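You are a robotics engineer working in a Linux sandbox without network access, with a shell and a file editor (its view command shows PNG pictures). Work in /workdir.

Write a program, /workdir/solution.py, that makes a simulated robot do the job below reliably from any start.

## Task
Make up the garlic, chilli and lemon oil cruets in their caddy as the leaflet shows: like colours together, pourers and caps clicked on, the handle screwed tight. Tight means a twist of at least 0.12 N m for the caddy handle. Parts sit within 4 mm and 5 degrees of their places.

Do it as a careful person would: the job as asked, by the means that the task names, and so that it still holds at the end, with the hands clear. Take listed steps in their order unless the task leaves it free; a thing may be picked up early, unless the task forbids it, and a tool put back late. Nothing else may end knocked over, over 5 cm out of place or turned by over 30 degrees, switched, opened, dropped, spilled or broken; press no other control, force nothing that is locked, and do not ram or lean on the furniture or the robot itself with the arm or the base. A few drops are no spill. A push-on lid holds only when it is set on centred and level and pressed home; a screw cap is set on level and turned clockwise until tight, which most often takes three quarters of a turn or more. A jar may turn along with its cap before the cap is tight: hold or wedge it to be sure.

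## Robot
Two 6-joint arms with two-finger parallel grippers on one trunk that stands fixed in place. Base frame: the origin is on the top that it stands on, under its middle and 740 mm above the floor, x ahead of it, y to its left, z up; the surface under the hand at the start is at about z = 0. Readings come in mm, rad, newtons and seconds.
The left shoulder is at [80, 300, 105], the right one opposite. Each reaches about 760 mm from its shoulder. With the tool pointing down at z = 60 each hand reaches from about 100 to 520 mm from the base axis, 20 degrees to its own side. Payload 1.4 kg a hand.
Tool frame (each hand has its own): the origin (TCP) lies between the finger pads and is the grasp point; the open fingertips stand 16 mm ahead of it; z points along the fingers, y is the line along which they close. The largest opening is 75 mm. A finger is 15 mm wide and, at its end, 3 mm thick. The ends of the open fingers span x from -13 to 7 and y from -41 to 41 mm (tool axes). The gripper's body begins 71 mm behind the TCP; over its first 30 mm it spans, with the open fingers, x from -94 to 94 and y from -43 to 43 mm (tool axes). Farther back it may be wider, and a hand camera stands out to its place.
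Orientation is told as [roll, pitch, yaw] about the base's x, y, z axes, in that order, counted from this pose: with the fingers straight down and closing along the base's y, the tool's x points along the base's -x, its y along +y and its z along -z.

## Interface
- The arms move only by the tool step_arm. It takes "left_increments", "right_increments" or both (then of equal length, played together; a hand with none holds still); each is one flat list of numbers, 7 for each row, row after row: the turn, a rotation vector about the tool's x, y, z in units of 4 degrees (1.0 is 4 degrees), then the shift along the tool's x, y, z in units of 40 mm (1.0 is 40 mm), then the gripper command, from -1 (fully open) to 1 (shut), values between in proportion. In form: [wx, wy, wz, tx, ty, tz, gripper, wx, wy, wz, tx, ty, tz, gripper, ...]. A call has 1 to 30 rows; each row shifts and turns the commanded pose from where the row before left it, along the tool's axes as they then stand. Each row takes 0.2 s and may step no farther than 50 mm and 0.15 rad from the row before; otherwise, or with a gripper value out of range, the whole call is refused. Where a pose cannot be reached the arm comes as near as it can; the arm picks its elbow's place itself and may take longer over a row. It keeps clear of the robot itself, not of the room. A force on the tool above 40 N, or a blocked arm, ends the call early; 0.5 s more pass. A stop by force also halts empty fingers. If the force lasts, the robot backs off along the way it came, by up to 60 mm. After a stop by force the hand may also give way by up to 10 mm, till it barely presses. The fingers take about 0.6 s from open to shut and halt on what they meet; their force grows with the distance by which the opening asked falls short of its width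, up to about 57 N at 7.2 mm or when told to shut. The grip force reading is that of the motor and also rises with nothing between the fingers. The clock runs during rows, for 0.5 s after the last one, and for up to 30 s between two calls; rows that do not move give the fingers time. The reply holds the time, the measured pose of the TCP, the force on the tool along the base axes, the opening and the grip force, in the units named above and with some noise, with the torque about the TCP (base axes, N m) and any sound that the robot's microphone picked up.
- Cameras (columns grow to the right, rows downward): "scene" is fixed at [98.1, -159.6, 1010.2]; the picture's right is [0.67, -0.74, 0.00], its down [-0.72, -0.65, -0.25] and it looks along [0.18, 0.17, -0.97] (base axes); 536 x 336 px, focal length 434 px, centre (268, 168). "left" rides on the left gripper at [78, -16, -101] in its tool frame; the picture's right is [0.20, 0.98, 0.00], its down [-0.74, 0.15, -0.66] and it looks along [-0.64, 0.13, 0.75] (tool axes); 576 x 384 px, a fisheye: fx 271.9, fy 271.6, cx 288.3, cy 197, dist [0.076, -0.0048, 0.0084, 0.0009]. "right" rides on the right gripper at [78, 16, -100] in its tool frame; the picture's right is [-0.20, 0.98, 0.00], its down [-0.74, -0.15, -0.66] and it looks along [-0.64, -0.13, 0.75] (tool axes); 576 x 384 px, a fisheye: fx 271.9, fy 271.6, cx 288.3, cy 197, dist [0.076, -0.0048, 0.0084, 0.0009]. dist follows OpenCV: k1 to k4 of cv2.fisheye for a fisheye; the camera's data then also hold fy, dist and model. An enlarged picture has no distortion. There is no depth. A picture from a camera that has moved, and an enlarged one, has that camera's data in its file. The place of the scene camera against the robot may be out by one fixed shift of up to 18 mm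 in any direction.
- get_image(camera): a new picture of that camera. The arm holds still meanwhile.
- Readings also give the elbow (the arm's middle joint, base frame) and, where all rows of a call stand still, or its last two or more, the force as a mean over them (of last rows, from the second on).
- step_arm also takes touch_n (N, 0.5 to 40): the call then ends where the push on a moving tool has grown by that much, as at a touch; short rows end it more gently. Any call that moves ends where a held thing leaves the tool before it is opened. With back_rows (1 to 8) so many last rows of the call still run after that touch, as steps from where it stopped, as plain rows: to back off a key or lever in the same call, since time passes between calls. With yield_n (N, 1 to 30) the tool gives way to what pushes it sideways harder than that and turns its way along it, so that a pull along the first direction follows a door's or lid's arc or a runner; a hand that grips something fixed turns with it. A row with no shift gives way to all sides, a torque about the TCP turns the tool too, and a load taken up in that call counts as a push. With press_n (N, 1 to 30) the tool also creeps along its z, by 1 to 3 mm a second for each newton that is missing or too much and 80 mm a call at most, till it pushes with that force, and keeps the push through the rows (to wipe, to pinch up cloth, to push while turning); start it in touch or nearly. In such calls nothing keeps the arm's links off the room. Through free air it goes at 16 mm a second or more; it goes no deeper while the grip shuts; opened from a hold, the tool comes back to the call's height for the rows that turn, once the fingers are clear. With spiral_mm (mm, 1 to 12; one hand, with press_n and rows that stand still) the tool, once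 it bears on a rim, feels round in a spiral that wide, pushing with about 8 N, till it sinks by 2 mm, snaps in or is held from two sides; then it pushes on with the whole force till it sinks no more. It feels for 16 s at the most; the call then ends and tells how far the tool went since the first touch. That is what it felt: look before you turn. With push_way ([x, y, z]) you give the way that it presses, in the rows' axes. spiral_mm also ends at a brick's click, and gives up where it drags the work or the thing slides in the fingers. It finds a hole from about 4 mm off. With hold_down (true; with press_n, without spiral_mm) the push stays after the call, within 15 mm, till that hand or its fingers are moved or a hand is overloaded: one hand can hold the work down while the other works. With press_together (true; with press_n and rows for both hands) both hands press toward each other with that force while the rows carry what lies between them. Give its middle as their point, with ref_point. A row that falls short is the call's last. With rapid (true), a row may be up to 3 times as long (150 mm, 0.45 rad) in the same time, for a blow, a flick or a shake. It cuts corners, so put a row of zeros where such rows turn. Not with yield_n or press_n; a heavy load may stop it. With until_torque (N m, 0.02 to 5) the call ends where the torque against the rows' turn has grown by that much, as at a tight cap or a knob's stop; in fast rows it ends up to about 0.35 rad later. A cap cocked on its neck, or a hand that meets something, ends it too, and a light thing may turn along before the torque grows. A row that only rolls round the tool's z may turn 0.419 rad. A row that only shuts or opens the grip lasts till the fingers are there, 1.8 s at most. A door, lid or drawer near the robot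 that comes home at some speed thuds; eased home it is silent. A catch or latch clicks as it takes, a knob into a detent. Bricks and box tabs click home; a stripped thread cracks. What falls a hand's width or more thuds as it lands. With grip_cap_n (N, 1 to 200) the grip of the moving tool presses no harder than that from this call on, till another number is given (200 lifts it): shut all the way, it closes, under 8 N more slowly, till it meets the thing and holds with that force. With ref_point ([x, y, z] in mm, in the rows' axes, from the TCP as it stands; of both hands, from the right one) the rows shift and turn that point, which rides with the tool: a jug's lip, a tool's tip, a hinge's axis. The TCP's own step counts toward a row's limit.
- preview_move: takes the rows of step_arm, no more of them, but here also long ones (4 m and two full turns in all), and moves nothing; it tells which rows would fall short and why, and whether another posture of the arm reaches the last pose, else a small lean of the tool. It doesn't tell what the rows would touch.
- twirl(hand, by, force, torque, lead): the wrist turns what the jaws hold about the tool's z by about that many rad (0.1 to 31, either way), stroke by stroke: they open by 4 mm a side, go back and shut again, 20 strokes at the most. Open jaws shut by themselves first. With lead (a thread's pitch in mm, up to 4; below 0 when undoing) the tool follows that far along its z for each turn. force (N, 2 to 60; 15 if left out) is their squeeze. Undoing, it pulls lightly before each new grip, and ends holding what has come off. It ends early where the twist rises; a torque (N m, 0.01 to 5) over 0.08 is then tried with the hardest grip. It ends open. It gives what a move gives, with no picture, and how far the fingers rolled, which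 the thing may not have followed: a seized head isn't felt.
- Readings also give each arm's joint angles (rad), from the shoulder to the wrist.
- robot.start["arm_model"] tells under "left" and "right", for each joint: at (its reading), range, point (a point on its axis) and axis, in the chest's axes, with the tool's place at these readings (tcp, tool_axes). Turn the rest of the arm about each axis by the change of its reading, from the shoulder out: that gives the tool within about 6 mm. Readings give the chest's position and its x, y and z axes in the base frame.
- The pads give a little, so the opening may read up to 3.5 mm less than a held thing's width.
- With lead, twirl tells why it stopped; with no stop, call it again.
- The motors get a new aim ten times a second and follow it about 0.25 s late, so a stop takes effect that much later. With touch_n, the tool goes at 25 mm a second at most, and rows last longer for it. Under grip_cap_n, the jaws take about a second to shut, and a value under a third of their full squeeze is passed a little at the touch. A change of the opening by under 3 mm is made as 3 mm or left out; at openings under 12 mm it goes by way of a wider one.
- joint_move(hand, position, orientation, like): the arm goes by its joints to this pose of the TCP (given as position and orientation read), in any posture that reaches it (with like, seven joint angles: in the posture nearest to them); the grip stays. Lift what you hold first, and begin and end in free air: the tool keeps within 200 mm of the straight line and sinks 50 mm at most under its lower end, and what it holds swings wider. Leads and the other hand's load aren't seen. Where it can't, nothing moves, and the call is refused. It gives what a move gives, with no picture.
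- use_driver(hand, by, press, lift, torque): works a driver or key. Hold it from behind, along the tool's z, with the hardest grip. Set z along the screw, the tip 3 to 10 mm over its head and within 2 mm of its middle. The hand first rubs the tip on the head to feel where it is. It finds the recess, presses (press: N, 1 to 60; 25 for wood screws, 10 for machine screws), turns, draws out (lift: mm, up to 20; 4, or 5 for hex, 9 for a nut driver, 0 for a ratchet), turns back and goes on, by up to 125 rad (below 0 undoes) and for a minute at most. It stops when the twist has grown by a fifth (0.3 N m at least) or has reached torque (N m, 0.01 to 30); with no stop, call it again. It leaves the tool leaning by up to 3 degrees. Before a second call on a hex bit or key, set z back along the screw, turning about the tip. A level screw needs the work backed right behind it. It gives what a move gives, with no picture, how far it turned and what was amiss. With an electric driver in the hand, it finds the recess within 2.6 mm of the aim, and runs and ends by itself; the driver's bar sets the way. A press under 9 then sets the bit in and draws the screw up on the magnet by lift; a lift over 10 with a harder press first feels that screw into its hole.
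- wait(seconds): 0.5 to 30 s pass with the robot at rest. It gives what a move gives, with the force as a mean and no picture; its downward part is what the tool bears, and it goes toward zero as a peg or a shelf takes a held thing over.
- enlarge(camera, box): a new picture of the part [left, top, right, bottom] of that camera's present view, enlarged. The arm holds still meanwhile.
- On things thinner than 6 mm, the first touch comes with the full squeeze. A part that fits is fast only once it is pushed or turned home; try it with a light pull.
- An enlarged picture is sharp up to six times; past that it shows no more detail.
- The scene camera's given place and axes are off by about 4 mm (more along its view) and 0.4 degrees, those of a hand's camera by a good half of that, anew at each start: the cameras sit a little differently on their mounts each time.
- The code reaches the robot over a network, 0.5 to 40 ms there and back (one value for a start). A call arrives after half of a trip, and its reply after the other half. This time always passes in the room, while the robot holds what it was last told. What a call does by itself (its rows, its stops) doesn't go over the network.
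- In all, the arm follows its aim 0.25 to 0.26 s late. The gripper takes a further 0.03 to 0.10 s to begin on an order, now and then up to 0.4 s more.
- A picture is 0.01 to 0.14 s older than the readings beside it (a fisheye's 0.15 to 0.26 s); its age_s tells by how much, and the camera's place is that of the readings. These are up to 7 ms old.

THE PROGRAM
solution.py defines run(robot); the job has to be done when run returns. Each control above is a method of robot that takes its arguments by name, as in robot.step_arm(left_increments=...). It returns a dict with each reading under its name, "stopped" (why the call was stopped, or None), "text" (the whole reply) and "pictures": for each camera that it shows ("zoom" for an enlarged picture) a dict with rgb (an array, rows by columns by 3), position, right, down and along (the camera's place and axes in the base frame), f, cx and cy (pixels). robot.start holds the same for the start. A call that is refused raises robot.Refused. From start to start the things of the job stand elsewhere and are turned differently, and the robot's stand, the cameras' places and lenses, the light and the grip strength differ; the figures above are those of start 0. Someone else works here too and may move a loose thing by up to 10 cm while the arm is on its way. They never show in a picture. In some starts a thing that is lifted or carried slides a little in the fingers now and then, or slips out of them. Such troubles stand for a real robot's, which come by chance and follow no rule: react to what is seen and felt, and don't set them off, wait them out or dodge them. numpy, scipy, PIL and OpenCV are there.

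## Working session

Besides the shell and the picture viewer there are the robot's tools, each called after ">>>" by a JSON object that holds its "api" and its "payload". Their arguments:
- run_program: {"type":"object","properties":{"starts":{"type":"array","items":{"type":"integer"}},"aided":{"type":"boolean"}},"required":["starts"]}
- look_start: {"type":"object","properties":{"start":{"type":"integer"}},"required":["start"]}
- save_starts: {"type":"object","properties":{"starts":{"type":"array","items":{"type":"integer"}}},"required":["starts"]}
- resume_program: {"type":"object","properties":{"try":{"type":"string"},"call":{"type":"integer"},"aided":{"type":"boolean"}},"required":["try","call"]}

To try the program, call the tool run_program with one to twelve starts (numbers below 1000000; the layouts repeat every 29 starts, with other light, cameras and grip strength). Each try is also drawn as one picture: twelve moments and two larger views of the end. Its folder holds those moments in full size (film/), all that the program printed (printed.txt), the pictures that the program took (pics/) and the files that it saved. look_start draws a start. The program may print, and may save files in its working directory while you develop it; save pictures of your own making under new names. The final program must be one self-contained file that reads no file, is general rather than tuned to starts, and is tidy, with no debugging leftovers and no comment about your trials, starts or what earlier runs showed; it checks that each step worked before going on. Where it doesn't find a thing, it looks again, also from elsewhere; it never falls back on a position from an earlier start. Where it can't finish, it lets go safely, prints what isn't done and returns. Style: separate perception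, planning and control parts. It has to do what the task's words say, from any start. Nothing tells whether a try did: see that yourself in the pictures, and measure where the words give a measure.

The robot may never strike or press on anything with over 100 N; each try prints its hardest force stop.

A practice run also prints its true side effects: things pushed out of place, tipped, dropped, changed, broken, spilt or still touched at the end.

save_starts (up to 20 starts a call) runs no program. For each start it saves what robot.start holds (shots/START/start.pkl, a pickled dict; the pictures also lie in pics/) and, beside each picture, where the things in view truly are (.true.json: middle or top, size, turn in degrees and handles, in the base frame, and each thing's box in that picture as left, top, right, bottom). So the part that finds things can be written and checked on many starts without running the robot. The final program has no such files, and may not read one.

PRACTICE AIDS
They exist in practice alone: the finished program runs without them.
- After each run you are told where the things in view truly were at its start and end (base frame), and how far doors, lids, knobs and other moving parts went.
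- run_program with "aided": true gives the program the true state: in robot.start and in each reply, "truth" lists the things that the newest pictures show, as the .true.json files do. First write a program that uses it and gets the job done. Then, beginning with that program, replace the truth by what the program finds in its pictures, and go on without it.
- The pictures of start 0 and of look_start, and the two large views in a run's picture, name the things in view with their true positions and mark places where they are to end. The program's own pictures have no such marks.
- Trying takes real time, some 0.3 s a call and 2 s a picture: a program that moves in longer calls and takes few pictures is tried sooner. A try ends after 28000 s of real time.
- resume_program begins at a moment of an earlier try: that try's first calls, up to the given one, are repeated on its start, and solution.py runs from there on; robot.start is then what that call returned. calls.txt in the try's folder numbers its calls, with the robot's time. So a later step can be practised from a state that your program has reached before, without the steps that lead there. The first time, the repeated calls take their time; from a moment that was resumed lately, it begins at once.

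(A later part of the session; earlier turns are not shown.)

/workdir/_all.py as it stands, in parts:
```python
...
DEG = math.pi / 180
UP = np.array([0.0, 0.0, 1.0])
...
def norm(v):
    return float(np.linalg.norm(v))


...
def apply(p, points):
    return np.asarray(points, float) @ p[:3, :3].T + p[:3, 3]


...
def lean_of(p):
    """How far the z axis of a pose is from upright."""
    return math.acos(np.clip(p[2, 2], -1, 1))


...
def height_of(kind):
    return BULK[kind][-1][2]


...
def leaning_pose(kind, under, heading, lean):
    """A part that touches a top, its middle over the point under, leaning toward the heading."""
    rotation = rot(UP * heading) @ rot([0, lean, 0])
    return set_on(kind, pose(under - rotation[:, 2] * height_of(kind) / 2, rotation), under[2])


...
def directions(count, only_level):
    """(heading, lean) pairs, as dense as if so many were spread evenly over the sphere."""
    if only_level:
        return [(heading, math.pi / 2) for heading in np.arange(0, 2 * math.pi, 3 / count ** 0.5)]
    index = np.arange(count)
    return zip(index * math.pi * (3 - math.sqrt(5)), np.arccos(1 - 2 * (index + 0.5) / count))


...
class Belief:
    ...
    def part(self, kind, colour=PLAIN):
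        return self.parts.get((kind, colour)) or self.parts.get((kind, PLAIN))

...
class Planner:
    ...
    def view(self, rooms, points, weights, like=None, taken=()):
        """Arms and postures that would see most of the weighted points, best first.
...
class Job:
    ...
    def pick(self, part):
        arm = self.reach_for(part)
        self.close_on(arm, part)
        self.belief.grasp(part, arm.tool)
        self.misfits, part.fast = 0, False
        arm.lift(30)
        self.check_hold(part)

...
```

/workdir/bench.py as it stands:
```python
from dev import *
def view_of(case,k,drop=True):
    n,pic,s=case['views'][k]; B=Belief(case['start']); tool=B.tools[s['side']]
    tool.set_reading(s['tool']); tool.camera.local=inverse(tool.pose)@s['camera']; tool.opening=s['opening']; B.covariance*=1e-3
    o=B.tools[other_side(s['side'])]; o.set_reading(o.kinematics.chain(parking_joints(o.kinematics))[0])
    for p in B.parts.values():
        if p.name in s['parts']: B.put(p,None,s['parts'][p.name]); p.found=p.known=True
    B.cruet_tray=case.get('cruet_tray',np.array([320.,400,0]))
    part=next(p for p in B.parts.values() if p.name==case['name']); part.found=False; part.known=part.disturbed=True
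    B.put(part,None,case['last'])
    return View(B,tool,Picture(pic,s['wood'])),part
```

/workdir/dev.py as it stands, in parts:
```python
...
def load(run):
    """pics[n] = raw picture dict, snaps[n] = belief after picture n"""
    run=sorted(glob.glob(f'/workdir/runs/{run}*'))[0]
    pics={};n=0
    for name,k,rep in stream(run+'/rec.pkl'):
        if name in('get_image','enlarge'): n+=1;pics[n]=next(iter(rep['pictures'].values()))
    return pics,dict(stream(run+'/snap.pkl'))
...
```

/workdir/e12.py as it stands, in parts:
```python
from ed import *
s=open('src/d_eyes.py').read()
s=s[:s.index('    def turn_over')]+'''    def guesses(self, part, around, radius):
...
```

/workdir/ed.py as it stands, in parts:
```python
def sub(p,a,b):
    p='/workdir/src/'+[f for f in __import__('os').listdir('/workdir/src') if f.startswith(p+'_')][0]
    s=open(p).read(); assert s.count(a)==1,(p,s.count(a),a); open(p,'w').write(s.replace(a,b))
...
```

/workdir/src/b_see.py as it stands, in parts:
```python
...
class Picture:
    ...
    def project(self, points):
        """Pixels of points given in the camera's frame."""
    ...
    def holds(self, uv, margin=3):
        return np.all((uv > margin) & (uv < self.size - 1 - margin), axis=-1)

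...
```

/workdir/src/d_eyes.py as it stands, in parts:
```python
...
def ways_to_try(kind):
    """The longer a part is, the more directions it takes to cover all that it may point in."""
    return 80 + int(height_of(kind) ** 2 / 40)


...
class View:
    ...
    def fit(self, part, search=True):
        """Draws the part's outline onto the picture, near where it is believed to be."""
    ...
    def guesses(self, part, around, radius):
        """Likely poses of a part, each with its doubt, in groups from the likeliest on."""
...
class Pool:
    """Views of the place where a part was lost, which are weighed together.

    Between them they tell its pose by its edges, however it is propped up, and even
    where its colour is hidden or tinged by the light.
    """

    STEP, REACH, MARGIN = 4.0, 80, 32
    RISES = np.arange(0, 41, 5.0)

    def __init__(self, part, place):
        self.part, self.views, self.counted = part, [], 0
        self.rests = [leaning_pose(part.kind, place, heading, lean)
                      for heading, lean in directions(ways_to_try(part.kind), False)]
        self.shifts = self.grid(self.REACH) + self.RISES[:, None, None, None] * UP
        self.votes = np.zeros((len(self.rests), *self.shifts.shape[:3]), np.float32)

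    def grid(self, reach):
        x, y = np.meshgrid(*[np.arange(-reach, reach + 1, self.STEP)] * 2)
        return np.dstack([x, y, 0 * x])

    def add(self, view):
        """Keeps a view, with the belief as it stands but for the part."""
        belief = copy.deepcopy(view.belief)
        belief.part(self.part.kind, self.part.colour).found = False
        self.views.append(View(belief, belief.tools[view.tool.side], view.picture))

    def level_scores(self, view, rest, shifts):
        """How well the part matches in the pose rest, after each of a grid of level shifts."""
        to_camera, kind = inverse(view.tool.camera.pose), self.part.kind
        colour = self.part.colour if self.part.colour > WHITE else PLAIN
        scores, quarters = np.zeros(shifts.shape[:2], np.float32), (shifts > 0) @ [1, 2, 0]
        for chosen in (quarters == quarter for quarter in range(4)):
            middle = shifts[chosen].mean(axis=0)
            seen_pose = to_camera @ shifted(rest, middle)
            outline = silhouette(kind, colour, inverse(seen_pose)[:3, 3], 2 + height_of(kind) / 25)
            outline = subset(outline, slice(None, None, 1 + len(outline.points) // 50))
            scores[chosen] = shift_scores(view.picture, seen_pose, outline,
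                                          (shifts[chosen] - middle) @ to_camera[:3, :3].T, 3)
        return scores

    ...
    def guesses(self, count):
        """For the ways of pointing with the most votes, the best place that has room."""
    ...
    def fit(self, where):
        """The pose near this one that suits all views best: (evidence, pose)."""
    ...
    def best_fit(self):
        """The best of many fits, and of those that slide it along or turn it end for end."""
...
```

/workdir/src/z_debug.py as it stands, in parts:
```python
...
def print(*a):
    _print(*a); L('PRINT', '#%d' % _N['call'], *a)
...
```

```bash
cd /workdir && cat src/b_see.py; cat t69.py
```

```text
# ======================================================================
# Perception: pictures
# ======================================================================

WOOD_CHROMA = np.array([0.36, 0.59])


def sample(image, uv):
    """The image's values at these (column, row) places; uv has three axes."""
    uv = uv.astype(np.float32)
    values = cv2.remap(image, uv[..., 0], uv[..., 1], cv2.INTER_LINEAR,
                       borderMode=cv2.BORDER_REPLICATE)
    return values.reshape(*uv.shape[:2], -1)


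def doubled(normals):
    """Directions in a picture at twice their angle, so that opposite ones are the same."""
    return np.column_stack([normals[:, 0] ** 2 - normals[:, 1] ** 2, 2 * normals.prod(axis=1)])


def chroma(image):
    """Log red over green, log green over blue, and log brightness."""
    log = np.log(image + 6)
    return np.dstack([log[..., 0] - log[..., 1], log[..., 1] - log[..., 2], log[..., 1]])


def wood_colour(rgb):
    """The chroma of the table top, which fills most of the upper half of a hand's view."""
    values = chroma(rgb[10:190, 20:-20].astype(np.float32)).reshape(-1, 3)
    near = np.linalg.norm(values[:, :2] - WOOD_CHROMA, axis=1) < 0.25
    return np.median(values[near], axis=0) if near.sum() > 2000 else np.r_[WOOD_CHROMA, 4.4]


class Picture:
    """One picture with its lens, and the maps of colour and edge direction drawn from it."""

    def __init__(self, data, wood):
        self.image = cv2.GaussianBlur(data["rgb"].astype(np.float32), (0, 0), 0.7)
        self.size = np.array(data["rgb"].shape[1::-1])
        self.focal = np.array([data["f"], data.get("fy", data["f"])])
        self.centre = np.array([data["cx"], data["cy"]]) - 0.5
        self.fisheye = np.array(data["dist"]) if data.get("model") == "fisheye" else None
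        axes = np.array([data["right"], data["down"], data["along"]]).T
        self.given_pose = pose(data["position"], rot(cv2.Rodrigues(axes)[0]))
        self.wood = wood
        self._maps, self._explained = {}, None

    def project(self, points):
        """Pixels of points given in the camera's frame."""
        xy, z = points[..., :2], points[..., 2:]
        if self.fisheye is None:
            return xy / np.maximum(z, 1e-3) * self.focal + self.centre
        radius = np.hypot(xy[..., :1], xy[..., 1:]) + 1e-9
        angle = np.minimum(np.arctan2(radius, z), 1.5)
        bent = angle * np.polyval([*self.fisheye[::-1], 1], angle ** 2)
        return xy * (bent / radius) * self.focal + self.centre

    def pixel_rates(self, points):
        """How the pixel of each point moves with the point: n x 2 x 3."""
        steps = self.project(points[:, None] + 0.05 * np.eye(3)) - self.project(points)[:, None]
        return steps.transpose(0, 2, 1) / 0.05

    def holds(self, uv, margin=3):
        return np.all((uv > margin) & (uv < self.size - 1 - margin), axis=-1)

    def maps(self, blur):
        """Colour classes (plain, white, red, yellow) and edge direction at about this blur."""
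        octave = max(0, round(2 * math.log2(blur / 0.7)))
        if octave not in self._maps:
            blur = 0.7 * 2 ** (octave / 2)
            values = chroma(cv2.GaussianBlur(self.image, (0, 0), 0.6 * blur))
            values -= (self.wood - np.r_[WOOD_CHROMA, 0]).astype(np.float32)
            a, b, light = cv2.split(values)
            tints = np.dstack([np.zeros_like(a),
                               ramp(np.hypot(a, b), 0.52, 0.32) * ramp(light, -0.7, 0.9),
                               ramp(a - 1.3 * b, 0.12, 0.35), ramp(b - 2 * a, 0.15, 0.45)])
            values = cv2.GaussianBlur(values * np.float32([1, 0.7, 0.6]), (0, 0), 0.5 * blur)
            dx, dy = (cv2.Sobel(values, -1, *order) * (blur / 8) for order in ((1, 0), (0, 1)))
            xx, xy, yy = (cv2.GaussianBlur((p * q).sum(axis=2), (0, 0), 0.6 * blur)
                          for p, q in ((dx, dx), (dx, dy), (dy, dy)))
            ways = np.dstack([xx - yy, 2 * xy]) / (xx + yy + 0.025 ** 2)[..., None]
            if self._explained is not None:
                ways *= 1 - 0.85 * ramp((unit(ways) * self._explained).sum(axis=2), 0.3, 0.8)[..., None]
            self._maps[octave] = tints, ways
        return self._maps[octave]

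    def explain(self, uv, normals, width):
        """From now on, edges that run near these pixels and along with them count for little."""
        if self._explained is None:
            self._explained = np.zeros((*self.size[::-1], 2), np.float32)
        for pixel, way in zip(np.round(uv).astype(int).tolist(), doubled(normals).tolist()):
            cv2.circle(self._explained, pixel, round(width), way, -1)
        self.forget_maps()

    def forget_maps(self):
        self._maps.clear()


# ======================================================================
# Perception: the outline that a thing should show
# ======================================================================

# Points on edges in a thing's frame, with the edge's direction, the way out of
# the thing (zero at a crease), the colour inside and the weight of each.
Outline = namedtuple("Outline", "points along outward tints trust")


def subset(outline, chosen):
    return Outline(*(field[chosen] for field in outline))


def joined(outlines):
    return Outline(*(np.concatenate(fields) for fields in zip(*outlines)))


def lathe_outline(lathe, eye, spacing):
    """The rims and sides of a lathe as seen from eye, hidden or not."""
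    eye = eye - lathe.at
    reach, bearing = math.hypot(*eye[:2]) + 1e-9, heading_of(eye)
    corners = lathe.profile
    runs = np.diff(corners, axis=0)
    normals = unit(runs[:, ::-1] * [1, -1])
    rows = [np.zeros((0, 9))]

    def add(angles, place, along, outward, tints):
        columns = np.broadcast_arrays(angles, *place, *along, *outward, tints)
        rows.append(np.column_stack(columns))

    for i in range(1, len(corners) - 1):
        radius, height = corners[i]
        count = max(12, int(2 * math.pi * radius / spacing))
        angles = np.arange(count) * 2 * math.pi / count
        before, after = (n[0] * (reach * np.cos(angles) - radius) + n[1] * (eye[2] - height) > 0
                         for n in normals[i - 1:i + 1])
        tints = np.where(before, lathe.tints[i - 1], lathe.tints[i])
        if runs[i - 1] @ normals[i] > 0:
            rim = before != after
            add(angles[rim], corners[i], (1, 0, 0), normals[i - 1] + normals[i], tints[rim])
        if i in lathe.creases:
            add(angles[before & after], corners[i], (1, 0, 0), (0, 0), tints[before & after])
    for corner, run, normal, tint in zip(corners, runs, normals, lathe.tints):
        if normal[0] < 0.2 or norm(run) < 2.5:
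            continue
        cos = (corner[0] - normal[1] * (eye[2] - corner[1]) / normal[0]) / reach
        if abs(cos) < 1:
            count = max(1, int(norm(run) / spacing))
            places = corner + (np.arange(count)[:, None] + 0.5) / count * run
            for angle in (-math.acos(cos), math.acos(cos)):
                add(angle, places.T, (0, *unit(run)), normal, tint)
    angle, radius, height, a_round, a_out, a_up, o_out, o_up, tints = np.vstack(rows).T
    out = np.column_stack([np.cos(angle + bearing), np.sin(angle + bearing), 0 * angle])

    def vectors(outward, upward):
        return out * outward[:, None] + UP * upward[:, None]

    return Outline(vectors(radius, height) + lathe.at,
                   vectors(a_out, a_up) + np.cross(UP, out) * a_round[:, None],
                   vectors(o_out, o_up), tints.astype(int), np.full(len(angle), lathe.trust))


def lathe_hides(lathe, eye, points, skin):
    """Which of the points lie behind the lathe by more than skin, seen from eye."""
    rays = points - eye
    far = np.linalg.norm(rays, axis=1)[:, None]
    (x, y, z), (dx, dy, dz) = eye - lathe.at, (rays / far).T[:, :, None]
    (r0, z0), (r1, z1) = lathe.profile[:-1].T, lathe.profile[1:].T
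    flat = z0 == z1
    slope = (r1 - r0) / np.where(flat, 1, z1 - z0)
    wide = r0 + slope * (z - z0)
    a = dx ** 2 + dy ** 2 - (slope * dz) ** 2 + 1e-12
    b = x * dx + y * dy - wide * slope * dz
    square = b ** 2 - a * (x ** 2 + y ** 2 - wide ** 2)
    t = (z0 - z) / (dz + 1e-12)
    across = np.hypot(x + t * dx, y + t * dy)
    hit = flat & (t > 0) & (t < far - skin) & ((across - r0) * (across - r1) < 0)
    for sign in (-1, 1):
        t = (sign * np.sqrt(np.abs(square)) - b) / a
        hit |= ((square > 0) & (t > 0) & (t < far - skin)
                & ((z + t * dz - z0) * (z + t * dz - z1) < 0))
    return hit.any(axis=1)


def block_hides(planes, eye, points, swell):
    """Which points lie behind a convex block, given by its faces and swollen by so much."""
    start = planes[:, :3] @ eye + planes[:, 3] - swell
    rate = (points - eye) @ planes[:, :3].T
    t = -start / (rate + 1e-12)
    enter = np.where(rate < 0, t, 0).max(axis=1)
    return enter < np.minimum(np.where(rate >= 0, t, 1).min(axis=1), 1)


FINGER_BLOCK = ConvexHull(np.vstack([
    FINGER_BACK, FINGER_FRONT,
    [(5.6, 0, 16), (5.6, 0, -60), (5.6, 27, -60), (-75, 0, -60), (-75, 20, -60)]])).equations
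PALM_BLOCK = ConvexHull(list(itertools.product((-90, 12), (-64, 64), (-59, -82)))).equations


def gripper_hides(opening, eye, points, swell=0.6):
    """Which points the gripper hides from its own camera; all in the tool's frame."""
    hidden = block_hides(PALM_BLOCK, eye, points, swell)
    for mirror in ([1, 1, 1], [1, -1, 1]):
        shift = np.array([0, opening / 2, 0])
        hidden |= block_hides(FINGER_BLOCK, eye * mirror - shift, points * mirror - shift, swell)
    return hidden


def rim_hides(eye, points):
    """Which points lie behind the tray's rim; all in the tray's frame."""
    shares = np.clip((TRAY_RIM - points[:, 2:]) / np.maximum(eye[2] - points[:, 2:], 1), 0, 1)
    within, crosses_within = (np.all(np.abs(each[:, :2]) < TRAY_HALF - 2, axis=1)
                              for each in (points, points + shares * (eye - points)))
    return within != crosses_within


def straight_outline(a, b, outward, spacing, trust=1.0):
    """The outline of a straight edge from a to b."""
    count = int(norm(b - a) / spacing) + 1
    return Outline(a + (np.arange(count)[:, None] + 0.5) / count * (b - a),
                   np.tile(unit(b - a), (count, 1)), np.tile(outward, (count, 1)),
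                   np.full(count, PLAIN), np.full(count, trust))


def finger_outline(opening):
    """The outline of both fingers in the tool's frame."""
    pieces = []
    for edge, outward in ((FINGER_BACK, (-1, -1, 1)), (FINGER_FRONT, (0, 1, 0))):
        for mirror in np.array([(1, 1, 1), (1, -1, 1)]):
            corners = (edge + [0, opening / 2, 0]) * mirror
            pieces += [straight_outline(a, b, outward * mirror, 1.5)
                       for a, b in zip(corners[:-1], corners[1:])]
    return joined(pieces)


def tray_outline():
    """The straight parts of the outer edge of the tray's rim."""
    pieces = []
    for outward in map(level, np.arange(4) * math.pi / 2):
        middle = outward * [*TRAY_HALF - 0.3, 0] + UP * (TRAY_RIM - 1.2)
        half = np.cross(UP, outward) * [*TRAY_HALF - 16, 0]
        pieces.append(straight_outline(middle - half, middle + half, outward, 4, 0.03))
    return joined(pieces)


def own_outline(kind, colour, eye, spacing, pieces=None):
    """The outline that a thing, or its first few pieces, shows to an eye in its frame."""
    if kind == "tray":
        return tray_outline()
    outline = joined([lathe_outline(lathe, eye, spacing) for lathe in SHAPES[kind][:pieces]])
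    outline.tints[outline.tints == OWN] = colour
    return subset(outline, ~thing_hides(kind, eye, outline.points, 1.5))


def silhouette(kind, colour, eye, spacing):
    """The outline of a thing without its creases, all of it counting alike."""
    outline = own_outline(kind, colour, eye, spacing)
    return subset(outline._replace(trust=0 * outline.trust + 1), outline.outward.any(axis=1))


def coloured_faces(kind):
    """Points spread over the coloured faces of a thing, with their normals and shares of area."""
    lathe, rows = SHAPES[kind][0], []
    for corner, run, tint in zip(lathe.profile, np.diff(lathe.profile, axis=0), lathe.tints):
        for share, angle in itertools.product((0.3, 0.7), np.arange(0, 360, 15) * DEG):
            (radius, height), (out, up) = corner + share * run, unit(run[::-1] * [1, -1])
            rows.append((*radius * level(angle) + UP * height, *out * level(angle) + UP * up,
                         (tint == OWN) * radius * norm(run)))
    rows = np.array(rows)
    return rows[:, :3], rows[:, 3:6], rows[:, 6] / rows[:, 6].sum()


def thing_hides(kind, eye, points, skin):
    hidden = np.zeros(len(points), bool)
    for lathe in SHAPES[kind]:
        if lathe.opaque:
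            hidden |= lathe_hides(lathe, eye, points, skin)
    return hidden


# ======================================================================
# Perception: matching an outline to a picture
# ======================================================================

# A thing's pose in the camera's frame, what the picture tells about a twist of
# that pose (information matrix and vector), how well its edges and colours
# matched, and the square of how many sigmas it lies from where it was expected.
Fit = namedtuple("Fit", "pose information pull matched tinted surprise")
INDEPENDENT_EDGES = 24


def edge_pixels(picture, seen_pose, outline):
    """Pixels of an outline, its outward normals there, and the pixels' rates of motion."""
    points = apply(seen_pose, outline.points)
    rates = picture.pixel_rates(points) @ seen_pose[:3, :3]
    along, outward = (np.einsum("nij,nj->ni", rates, v) for v in (outline.along, outline.outward))
    normals = unit(along[:, ::-1] * [1, -1])
    normals[(normals * outward).sum(axis=1) < 0] *= -1
    return picture.project(points), normals, rates


def pixels_per_mm(picture, seen_pose, outline):
    middle = apply(seen_pose, outline.points.mean(axis=0))
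    return norm(picture.pixel_rates(middle[None])) / math.sqrt(2)


def shift_scores(picture, seen_pose, outline, shifts, step):
    """How well the outline's edges and colours match after each shift (camera frame)."""
    if not len(outline.points):
        return np.zeros(len(shifts))
    scale = pixels_per_mm(picture, seen_pose, outline)
    tints, ways = picture.maps(max(1.0, 0.55 * step * scale))
    _, normals, _ = edge_pixels(picture, seen_pose, outline)
    uv = picture.project(apply(seen_pose, outline.points) + shifts[:, None])
    weights = outline.trust * picture.holds(uv)
    edges = np.einsum("nmk,mk,nm->n", sample(ways, uv), doubled(normals), weights)
    edges /= outline.trust.sum()
    tinted = np.flatnonzero(outline.tints)
    if len(tinted) < 4:
        return edges
    inset = normals[tinted] * max(1.5, 1.7 * scale) * outline.outward[tinted].any(axis=1)[:, None]
    inside, outside = (sample(tints, uv[:, tinted] + way)[:, np.arange(len(tinted)),
                                                          outline.tints[tinted]]
                       for way in (-inset, 2 * inset))
    colour = ((inside - 0.4 * outside) * weights[:, tinted]).mean(axis=1)
    return 0.6 * edges + 0.5 * colour


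def edge_candidates(picture, uv, normals, outline, reach, inset):
    """Edges along each normal: their distances, their merits, and the colour inside them."""
    offsets = np.arange(-reach - inset, reach + inset + 0.1, 0.5)
    places = uv[:, None] + offsets[:, None] * normals[:, None]
    beside = (normals[:, ::-1] * [1, -1])[:, None]
    values = sum(sample(picture.image, places + k * beside) for k in (-1.2, 0, 1.2)) / 3
    tint = sample(picture.maps(0.7)[0], places)[np.arange(len(uv)), :, outline.tints]
    pad = int(2 * inset)
    slope = np.linalg.norm(values[:, 2:] - values[:, :-2], axis=2)
    low, mid, high = (slope[:, pad - 1 + k:len(offsets) - pad - 1 + k] for k in (-1, 0, 1))
    distances = offsets[pad:-pad] + 0.25 * np.clip(
        (low - high) / (low - 2 * mid + high - 1e-9), -2, 2)
    merits = ((mid >= low) & (mid > high)) * mid ** 2 / (mid ** 2 + 7.0 ** 2)
    inside, outside = tint[:, :-2 * pad], tint[:, 2 * pad:]
    vivid = ((outline.tints > WHITE) & outline.outward.any(axis=1))[:, None]
    merits *= np.where(vivid, (0.15 + 0.85 * inside) * (1 - 0.6 * outside), 1)
    return distances, merits, inside


def fit_outline(picture, seen_pose, outline, spread, start, slack_mm):
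    """Draws an outline onto the picture's edges.

    spread is the covariance of a twist of seen_pose. The search begins at the
    pose start and looks slack_mm to either side of each edge. A seventh unknown
    takes up a swelling or shrinking of the whole outline by blur or glare.
    """
    scale = pixels_per_mm(picture, start, outline)
    fine = max(0.55, 0.22 * scale)
    prior = np.zeros((7, 7))
    prior[:6, :6] = np.linalg.inv(spread + np.diag([1e-4] * 3 + [1e-8] * 3))
    prior[6, 6] = 1 / (0.25 ** 2 + (0.05 * scale) ** 2)
    worth = outline.trust * min(1, INDEPENDENT_EDGES / outline.trust.sum()) / fine ** 2
    state = np.r_[twist_of(inverse(seen_pose) @ start), 0.0]
    for stage in (1.0, 0.6, 0.3):
        reach = math.ceil(max(3 * fine, stage * slack_mm * scale))
        uv, normals, rates = edge_pixels(picture, seen_pose @ motion(state[:6]), outline)
        distances, merits, inside = edge_candidates(
            picture, uv, normals, outline, reach, max(2, round(0.8 * scale)))
        push = np.einsum("ni,nij->nj", normals, rates)
        jacobian = np.column_stack([push, np.cross(outline.points, push),
                                    outline.outward.any(axis=1)])
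        origin, rows = np.r_[state[:6], 0.0], np.arange(len(uv))
        for width in np.geomspace(max(0.6 * reach, fine), max(0.25 * reach, fine), 6):
            misses = distances - (jacobian @ (state - origin))[:, None]
            weights = merits / (1 + (misses / width) ** 2) ** 2
            best = weights.argmax(axis=1)
            weights = weights[rows, best] * worth
            information = jacobian.T @ (jacobian * weights[:, None])
            pull = jacobian.T @ (weights * distances[rows, best]) + information @ origin
            state = np.linalg.solve(information + prior, pull)
    near = np.exp(-0.5 * (misses[rows, best] / (1.3 * fine)) ** 2)
    matched = np.average(near * ramp(merits[rows, best], 0.03, 0.3), weights=outline.trust)
    tinted = [inside[rows, best][outline.tints == colour].mean() / (0.5 if colour == WHITE else 1)
              for colour in COLOURS if (outline.tints == colour).sum() >= 6]
    swell = information[:6, 6] / (information[6, 6] + prior[6, 6])
    return Fit(seen_pose @ motion(state[:6]),
               information[:6, :6] - np.outer(swell, information[6, :6]),
               pull[:6] - swell * pull[6], matched, min(tinted, default=1.0),
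               state[:6] @ prior[:6, :6] @ state[:6])


def likely_starts(picture, seen_pose, outline, spread):
    """The shifts of seen_pose, within its spread, that match best.

    Also tells how coarse they are and how widely they were sought, in mm.
    """
    middle = outline.points.mean(axis=0)
    carry = seen_pose[:3, :3] @ adjoint(pose(-middle))[:3]
    variances, axes = np.linalg.eigh(carry @ spread @ carry.T)
    sigmas = np.sqrt(np.maximum(variances, 1e-6))
    scale = pixels_per_mm(picture, seen_pose, outline)
    rates = picture.pixel_rates(apply(seen_pose, outline.points[::4])) @ axes
    seen_sigmas = sigmas * np.sqrt((rates ** 2).sum(axis=1).mean(axis=0)) / scale
    if seen_sigmas.max() < 0.6:
        return [seen_pose], 1.8, seen_sigmas.max()
    step = max(0.8, 1 / scale)
    while np.prod(2 * np.round(3 * seen_sigmas / step) + 1) > 2500:
        step *= 1.2
    counts = np.round(3 * seen_sigmas / step).astype(int)
    cells = np.array(list(itertools.product(*(np.arange(-n, n + 1) for n in counts))))
    grid = cells * step / seen_sigmas
    shifts = (grid * sigmas) @ axes.T
    sparse = subset(outline, slice(None, None, 1 + len(outline.points) // 150))
    scores = shift_scores(picture, seen_pose, sparse, shifts, step) - 0.01 * (grid ** 2).sum(axis=1)
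    starts, least = [], scores.max() - 0.2
    while len(starts) < 4 and scores.max() > least:
        best = scores.argmax()
        starts.append(shifted(seen_pose, shifts[best]))
        scores[np.linalg.norm(cells - cells[best], axis=1) * step < 2 + 2 * step] = -math.inf
    return starts, 1.5 + step, seen_sigmas.max()
# benchmark from the aided drop runs -> /tmp/slips3.pkl
from bench import *
import re
cases=[]
for run in sys.argv[1].split():
    lines=open(f'runs/{run}/log.txt').read().split('\n'); pics,snaps=load(run)
    start=next(stream(f'runs/{run}/rec.pkl'))[2]; truths={}; c=0
    for n,k,rep in stream(f'runs/{run}/rec.pkl'):
        if n!='start': c+=1
        for t in rep.get('truth') or []:
            if isinstance(t,dict): truths.setdefault(t['name'],[]).append((c,t))
    for i,l in enumerate(lines):
        m=re.match(r'PRINT #(\d+) Trying again: the (.*) slipped out',l)
        if not m or not any(k in m[2] for k in sys.argv[2].split()): continue
        name=m[2]; call=int(m[1]); ns=[]; zs=[]; kind=name.split()[-1]
        for l2 in lines[i+1:]:
            if l2.startswith(('== pick','PLAN')) or 'Stopped' in l2: break
            m2=re.match(r'#(\d+) PIC (\d+) (.*)',l2)
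            if m2 and int(m2[2]) in snaps: (zs if 'box' in m2[3] else ns).append(int(m2[2])); lastcall=int(m2[1])
        ns=ns[:12]; zs=zs[:6]
        tr={k:[t for c,t in v if c<=lastcall][-1] for k,v in truths.items() if any(c<=lastcall for c,t in v)}
        job=job_at(run,call); last=next(p for p in job.belief.parts.values() if p.name==name).pose
        c=dict(run=run,name=name,call=call,start=start,truth=tr[TN[name]],last=last,cruet_tray=job.belief.cruet_tray,views=[(n,pics[n],snaps[n]) for n in ns+zs],full=len(ns))
        s=c['views'][0][2]; H=lambda n:height_of(n.split()[-1])/2
        names=[n for n in s['parts'] if n in TN and TN[n] in tr and n!=name and n!='tray']
        A=np.array([tr[TN[n]]['centre'][:2] for n in names]); Bm=np.array([apply(s['parts'][n],UP*H(n))[:2] for n in names])
        M=cv2.estimateAffinePartial2D(A,Bm)[0]; mid=np.r_[M@np.r_[c['truth']['centre'][:2],1],c['truth']['centre'][2]]
        pool=None
        for k in range(len(c['views'])):
            v,p=view_of(c,k); pool=pool or Pool(p,mid*[1,1,0]); pool.add(v)
        gs=[pose(mid-R[:,2]*H(name),R) for R in (rot(UP*h)@rot([0,c['truth']['tilt']*DEG,0]) for h in np.arange(0,360,12)*DEG)]
        m,c['ref']=max((pool.fit(g) for g in gs),key=lambda f:f[0]); out=[]
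        for k in range(len(c['views'])):
            v,p=view_of(c,k); s=v.try_out(p,c['ref'],SETTLED)
            out.append(('| ' if k==len(ns) else '')+('-' if not s else '%.2f/%.1f%s'%(s.merit,s.fit.tinted,'' if s.identifies and v.colour_shown(p,s.fit.pose)==p.colour else '!')))
        print(len(cases),run[4:],name,'m%.2f'%m,apply(c['ref'],UP*H(name)).round(),'head',apply(c['ref'],head_of(kind)).round(),'tray',c['views'][0][2]['parts']['tray'][:2,3].round(),' '.join(out),flush=True); cases.append(c)
pickle.dump(cases,open(sys.argv[3],'wb'))
```

```bash
cd /workdir && cp -r src src_bak12 && cat ed.py dev.py | head -80 && python3 - <<'E'
from ed import *
sub('d','''    STEP, REACH, MARGIN = 4.0, 80, 32
    RISES = np.arange(0, 41, 5.0)

    def __init__(self, part, place):
        self.part, self.views, self.counted = part, [], 0
        self.rests = [leaning_pose(part.kind, place, heading, lean)
                      for heading, lean in directions(ways_to_try(part.kind), False)]
        self.shifts = self.grid(self.REACH) + self.RISES[:, None, None, None] * UP
        self.votes''','''    STEP, TILE, MARGIN = 4.0, 116, 32

    def __init__(self, part, place, rolled=False):
        """A part that has rolled away is sought much farther off, but only lying flat."""
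        self.part, self.views, self.counted = part, [], 0
        self.reach, self.rises = (256, np.arange(0, 11, 5)) if rolled else (80, np.arange(0, 41, 5))
        self.rests = [leaning_pose(part.kind, place, heading, lean)
                      for heading, lean in directions(ways_to_try(part.kind), rolled)]
        self.shifts = self.grid(self.reach) + self.rises[:, None, None, None] * UP
        self.votes''')
sub('d','''        scores, quarters = np.zeros(shifts.shape[:2], np.float32), (shifts > 0) @ [1, 2, 0]
        for chosen in (quarters == quarter for quarter in range(4)):
''','''        middles = apply(to_camera, apply(rest, UP * height_of(kind) / 2) + shifts)
        shown = view.picture.holds(view.picture.project(middles)) & (middles[..., 2] > 10)
        scores, tiles = np.zeros(shown.shape, np.float32), shifts // self.TILE @ [100, 1, 0]
        for chosen in (shown & (tiles == tile) for tile in np.unique(tiles[shown])):
''')
s=open('src/d_eyes.py').read().replace('self.REACH','self.reach').replace('self.RISES','self.rises'); open('src/d_eyes.py','w').write(s)
E
cat > t70.py <<'E'
from bench import *
cv2.setNumThreads(1)
def dist(a,b,kind):
    e=[0*UP,UP*height_of(kind)]; return np.linalg.norm(apply(a,e)-apply(b,e),axis=1).max()
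cases=pickle.load(open(sys.argv[2] if len(sys.argv)>2 else '/tmp/slips3.pkl','rb'))
for i in map(int,sys.argv[1].split()):
    c=cases[i]; kind=c['name'].split()[-1]; mid=lambda w:apply(w,UP*height_of(kind)/2); around=mid(c['last'])*[1,1,0]; pool=None; line=[]; t0=time.time()
    n=c.get('full',len(c['views']))
    for k in range(n):
        v,p=view_of(c,k); pool=pool or Pool(p,around,True); pool.add(v)
        if k not in (2,5,8,11) and k!=n-1: continue
        gs=pool.guesses(50); rank=[j for j,g in enumerate(gs) if norm(mid(g)-mid(c['ref']))<25]
        m,w=pool.best_fit()
        line.append('%d: rank %s m%.2f d%.0f (ref %.2f)'%(k+1,rank[:1],m,dist(w,c['ref'],kind),pool.fit(c['ref'])[0]))
    print(i,c['run'][4:],c['name'],'off %.0f lean %.0f'%(norm((mid(c['ref'])-around)[:2]),lean_of(c['ref'])/DEG),' | '.join(line),'%.0fs'%(time.time()-t0),flush=True)
E
export OMP_NUM_THREADS=1; (python3 t70.py "6 9 1 0" > m_a.log 2>&1 &) ; python3 t70.py "8 7 3 5" ; sleep 20; cat m_a.log
```

```text
def sub(p,a,b):
    p='/workdir/src/'+[f for f in __import__('os').listdir('/workdir/src') if f.startswith(p+'_')][0]
    s=open(p).read(); assert s.count(a)==1,(p,s.count(a),a); open(p,'w').write(s.replace(a,b))
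def cut(p,a,b,new):
    p='/workdir/src/'+[f for f in __import__('os').listdir('/workdir/src') if f.startswith(p+'_')][0]
    s=open(p).read(); i=s.index(a); j=s.index(b,i+1) if b else len(s); open(p,'w').write(s[:i]+new+s[j:])
import glob,pickle,time,sys
exec(compile(''.join(open(f).read() for f in sorted(glob.glob('/workdir/src/[a-y]_*.py'))),'/workdir/_all.py','exec'))
open('/workdir/_all.py','w').write(''.join(open(f).read() for f in sorted(glob.glob('/workdir/src/[a-y]_*.py'))))
from truth import truth
from mont import mont
np.set_printoptions(precision=2,suppress=True,linewidth=200)
TN={'white cruet':'garlic oil cruet','red cruet':'chilli oil cruet','yellow cruet':'lemon oil cruet','white infuser':'garlic infuser','red infuser':'chilli infuser','yellow infuser':'lemon infuser','caddy':'cruet caddy','handle':'caddy handle','tray':'pourer tray',**{c+' pourer':c+' pourer' for c in('white','red','yellow')},**{c+' cap':c+' spout cap' for c in('white','red','yellow')}}
def overlay(view,rgb,parts=None,k=1.5,gain=1.4):
    im=cv2.resize(np.clip(rgb[...,::-1]*gain,0,255).astype(np.uint8),None,fx=k,fy=k,interpolation=cv2.INTER_CUBIC)
    for p in parts or view.belief.found_parts():
        sp=inverse(view.tool.camera.pose)@p.pose;o,_=view.outline(p,sp)
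        for u in (view.picture.project(apply(sp,o.points))+.5)*k: cv2.circle(im,tuple(np.round(u*4-2).astype(int)),3,(0,255,0),-1,shift=2)
    return im[::-1,::-1].copy()
def stream(f):
    with open(f,'rb') as h:
        while True:
            try: yield pickle.load(h)
            except Exception: return
def load(run):
    """pics[n] = raw picture dict, snaps[n] = belief after picture n"""
    run=sorted(glob.glob(f'/workdir/runs/{run}*'))[0]
    pics={};n=0
    for name,k,rep in stream(run+'/rec.pkl'):
        if name in('get_image','enlarge'): n+=1;pics[n]=next(iter(rep['pictures'].values()))
    return pics,dict(stream(run+'/snap.pkl'))
class _U(pickle.Unpickler):
    def persistent_load(s, n): return None if n == 'robot' else globals()[n]
    def find_class(s, m, n):
        return globals()[n] if n in globals() and isinstance(globals()[n], type) and not m.startswith(('numpy','builtins','collections')) else super().find_class(m, n)
def job_at(run, call):
    return _U(open(sorted(glob.glob(f'/workdir/runs/{run}*'))[0] + f'/state_{call}.pkl', 'rb')).load()
8 start24 red infuser off 119 lean 88 3: rank [0] m0.43 d22 (ref 0.41) | 6: rank [0] m0.59 d3 (ref 0.59) | 9: rank [0] m0.59 d2 (ref 0.59) | 12: rank [6] m0.60 d2 (ref 0.60) 180s
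7 start24 white infuser off 75 lean 116 3: rank [9] m0.56 d33 (ref 0.71) | 6: rank [4] m0.60 d36 (ref 0.71) | 7: rank [5] m0.58 d42 (ref 0.70) 95s
3 start17 white infuser off 71 lean 87 3: rank [] m0.55 d135 (ref 0.21) | 6: rank [] m0.57 d289 (ref 0.59) | 7: rank [] m0.55 d290 (ref 0.64) 98s
5 start17 yellow infuser off 32 lean 83 3: rank [0] m0.58 d10 (ref 0.62) | 4: rank [0] m0.64 d0 (ref 0.64) 55s
6 start18 white infuser off 154 lean 95 3: rank [] m0.49 d390 (ref 0.51) | 6: rank [] m0.43 d327 (ref 0.62) | 9: rank [6] m0.57 d7 (ref 0.65) | 12: rank [0] m0.63 d0 (ref 0.63) 156s
9 start26 white infuser off 246 lean 87 3: rank [0] m0.66 d6 (ref 0.66) | 6: rank [0] m0.65 d17 (ref 0.67) | 9: rank [0] m0.66 d3 (ref 0.67) | 12: rank [0] m0.68 d1 (ref 0.68) 159s
```

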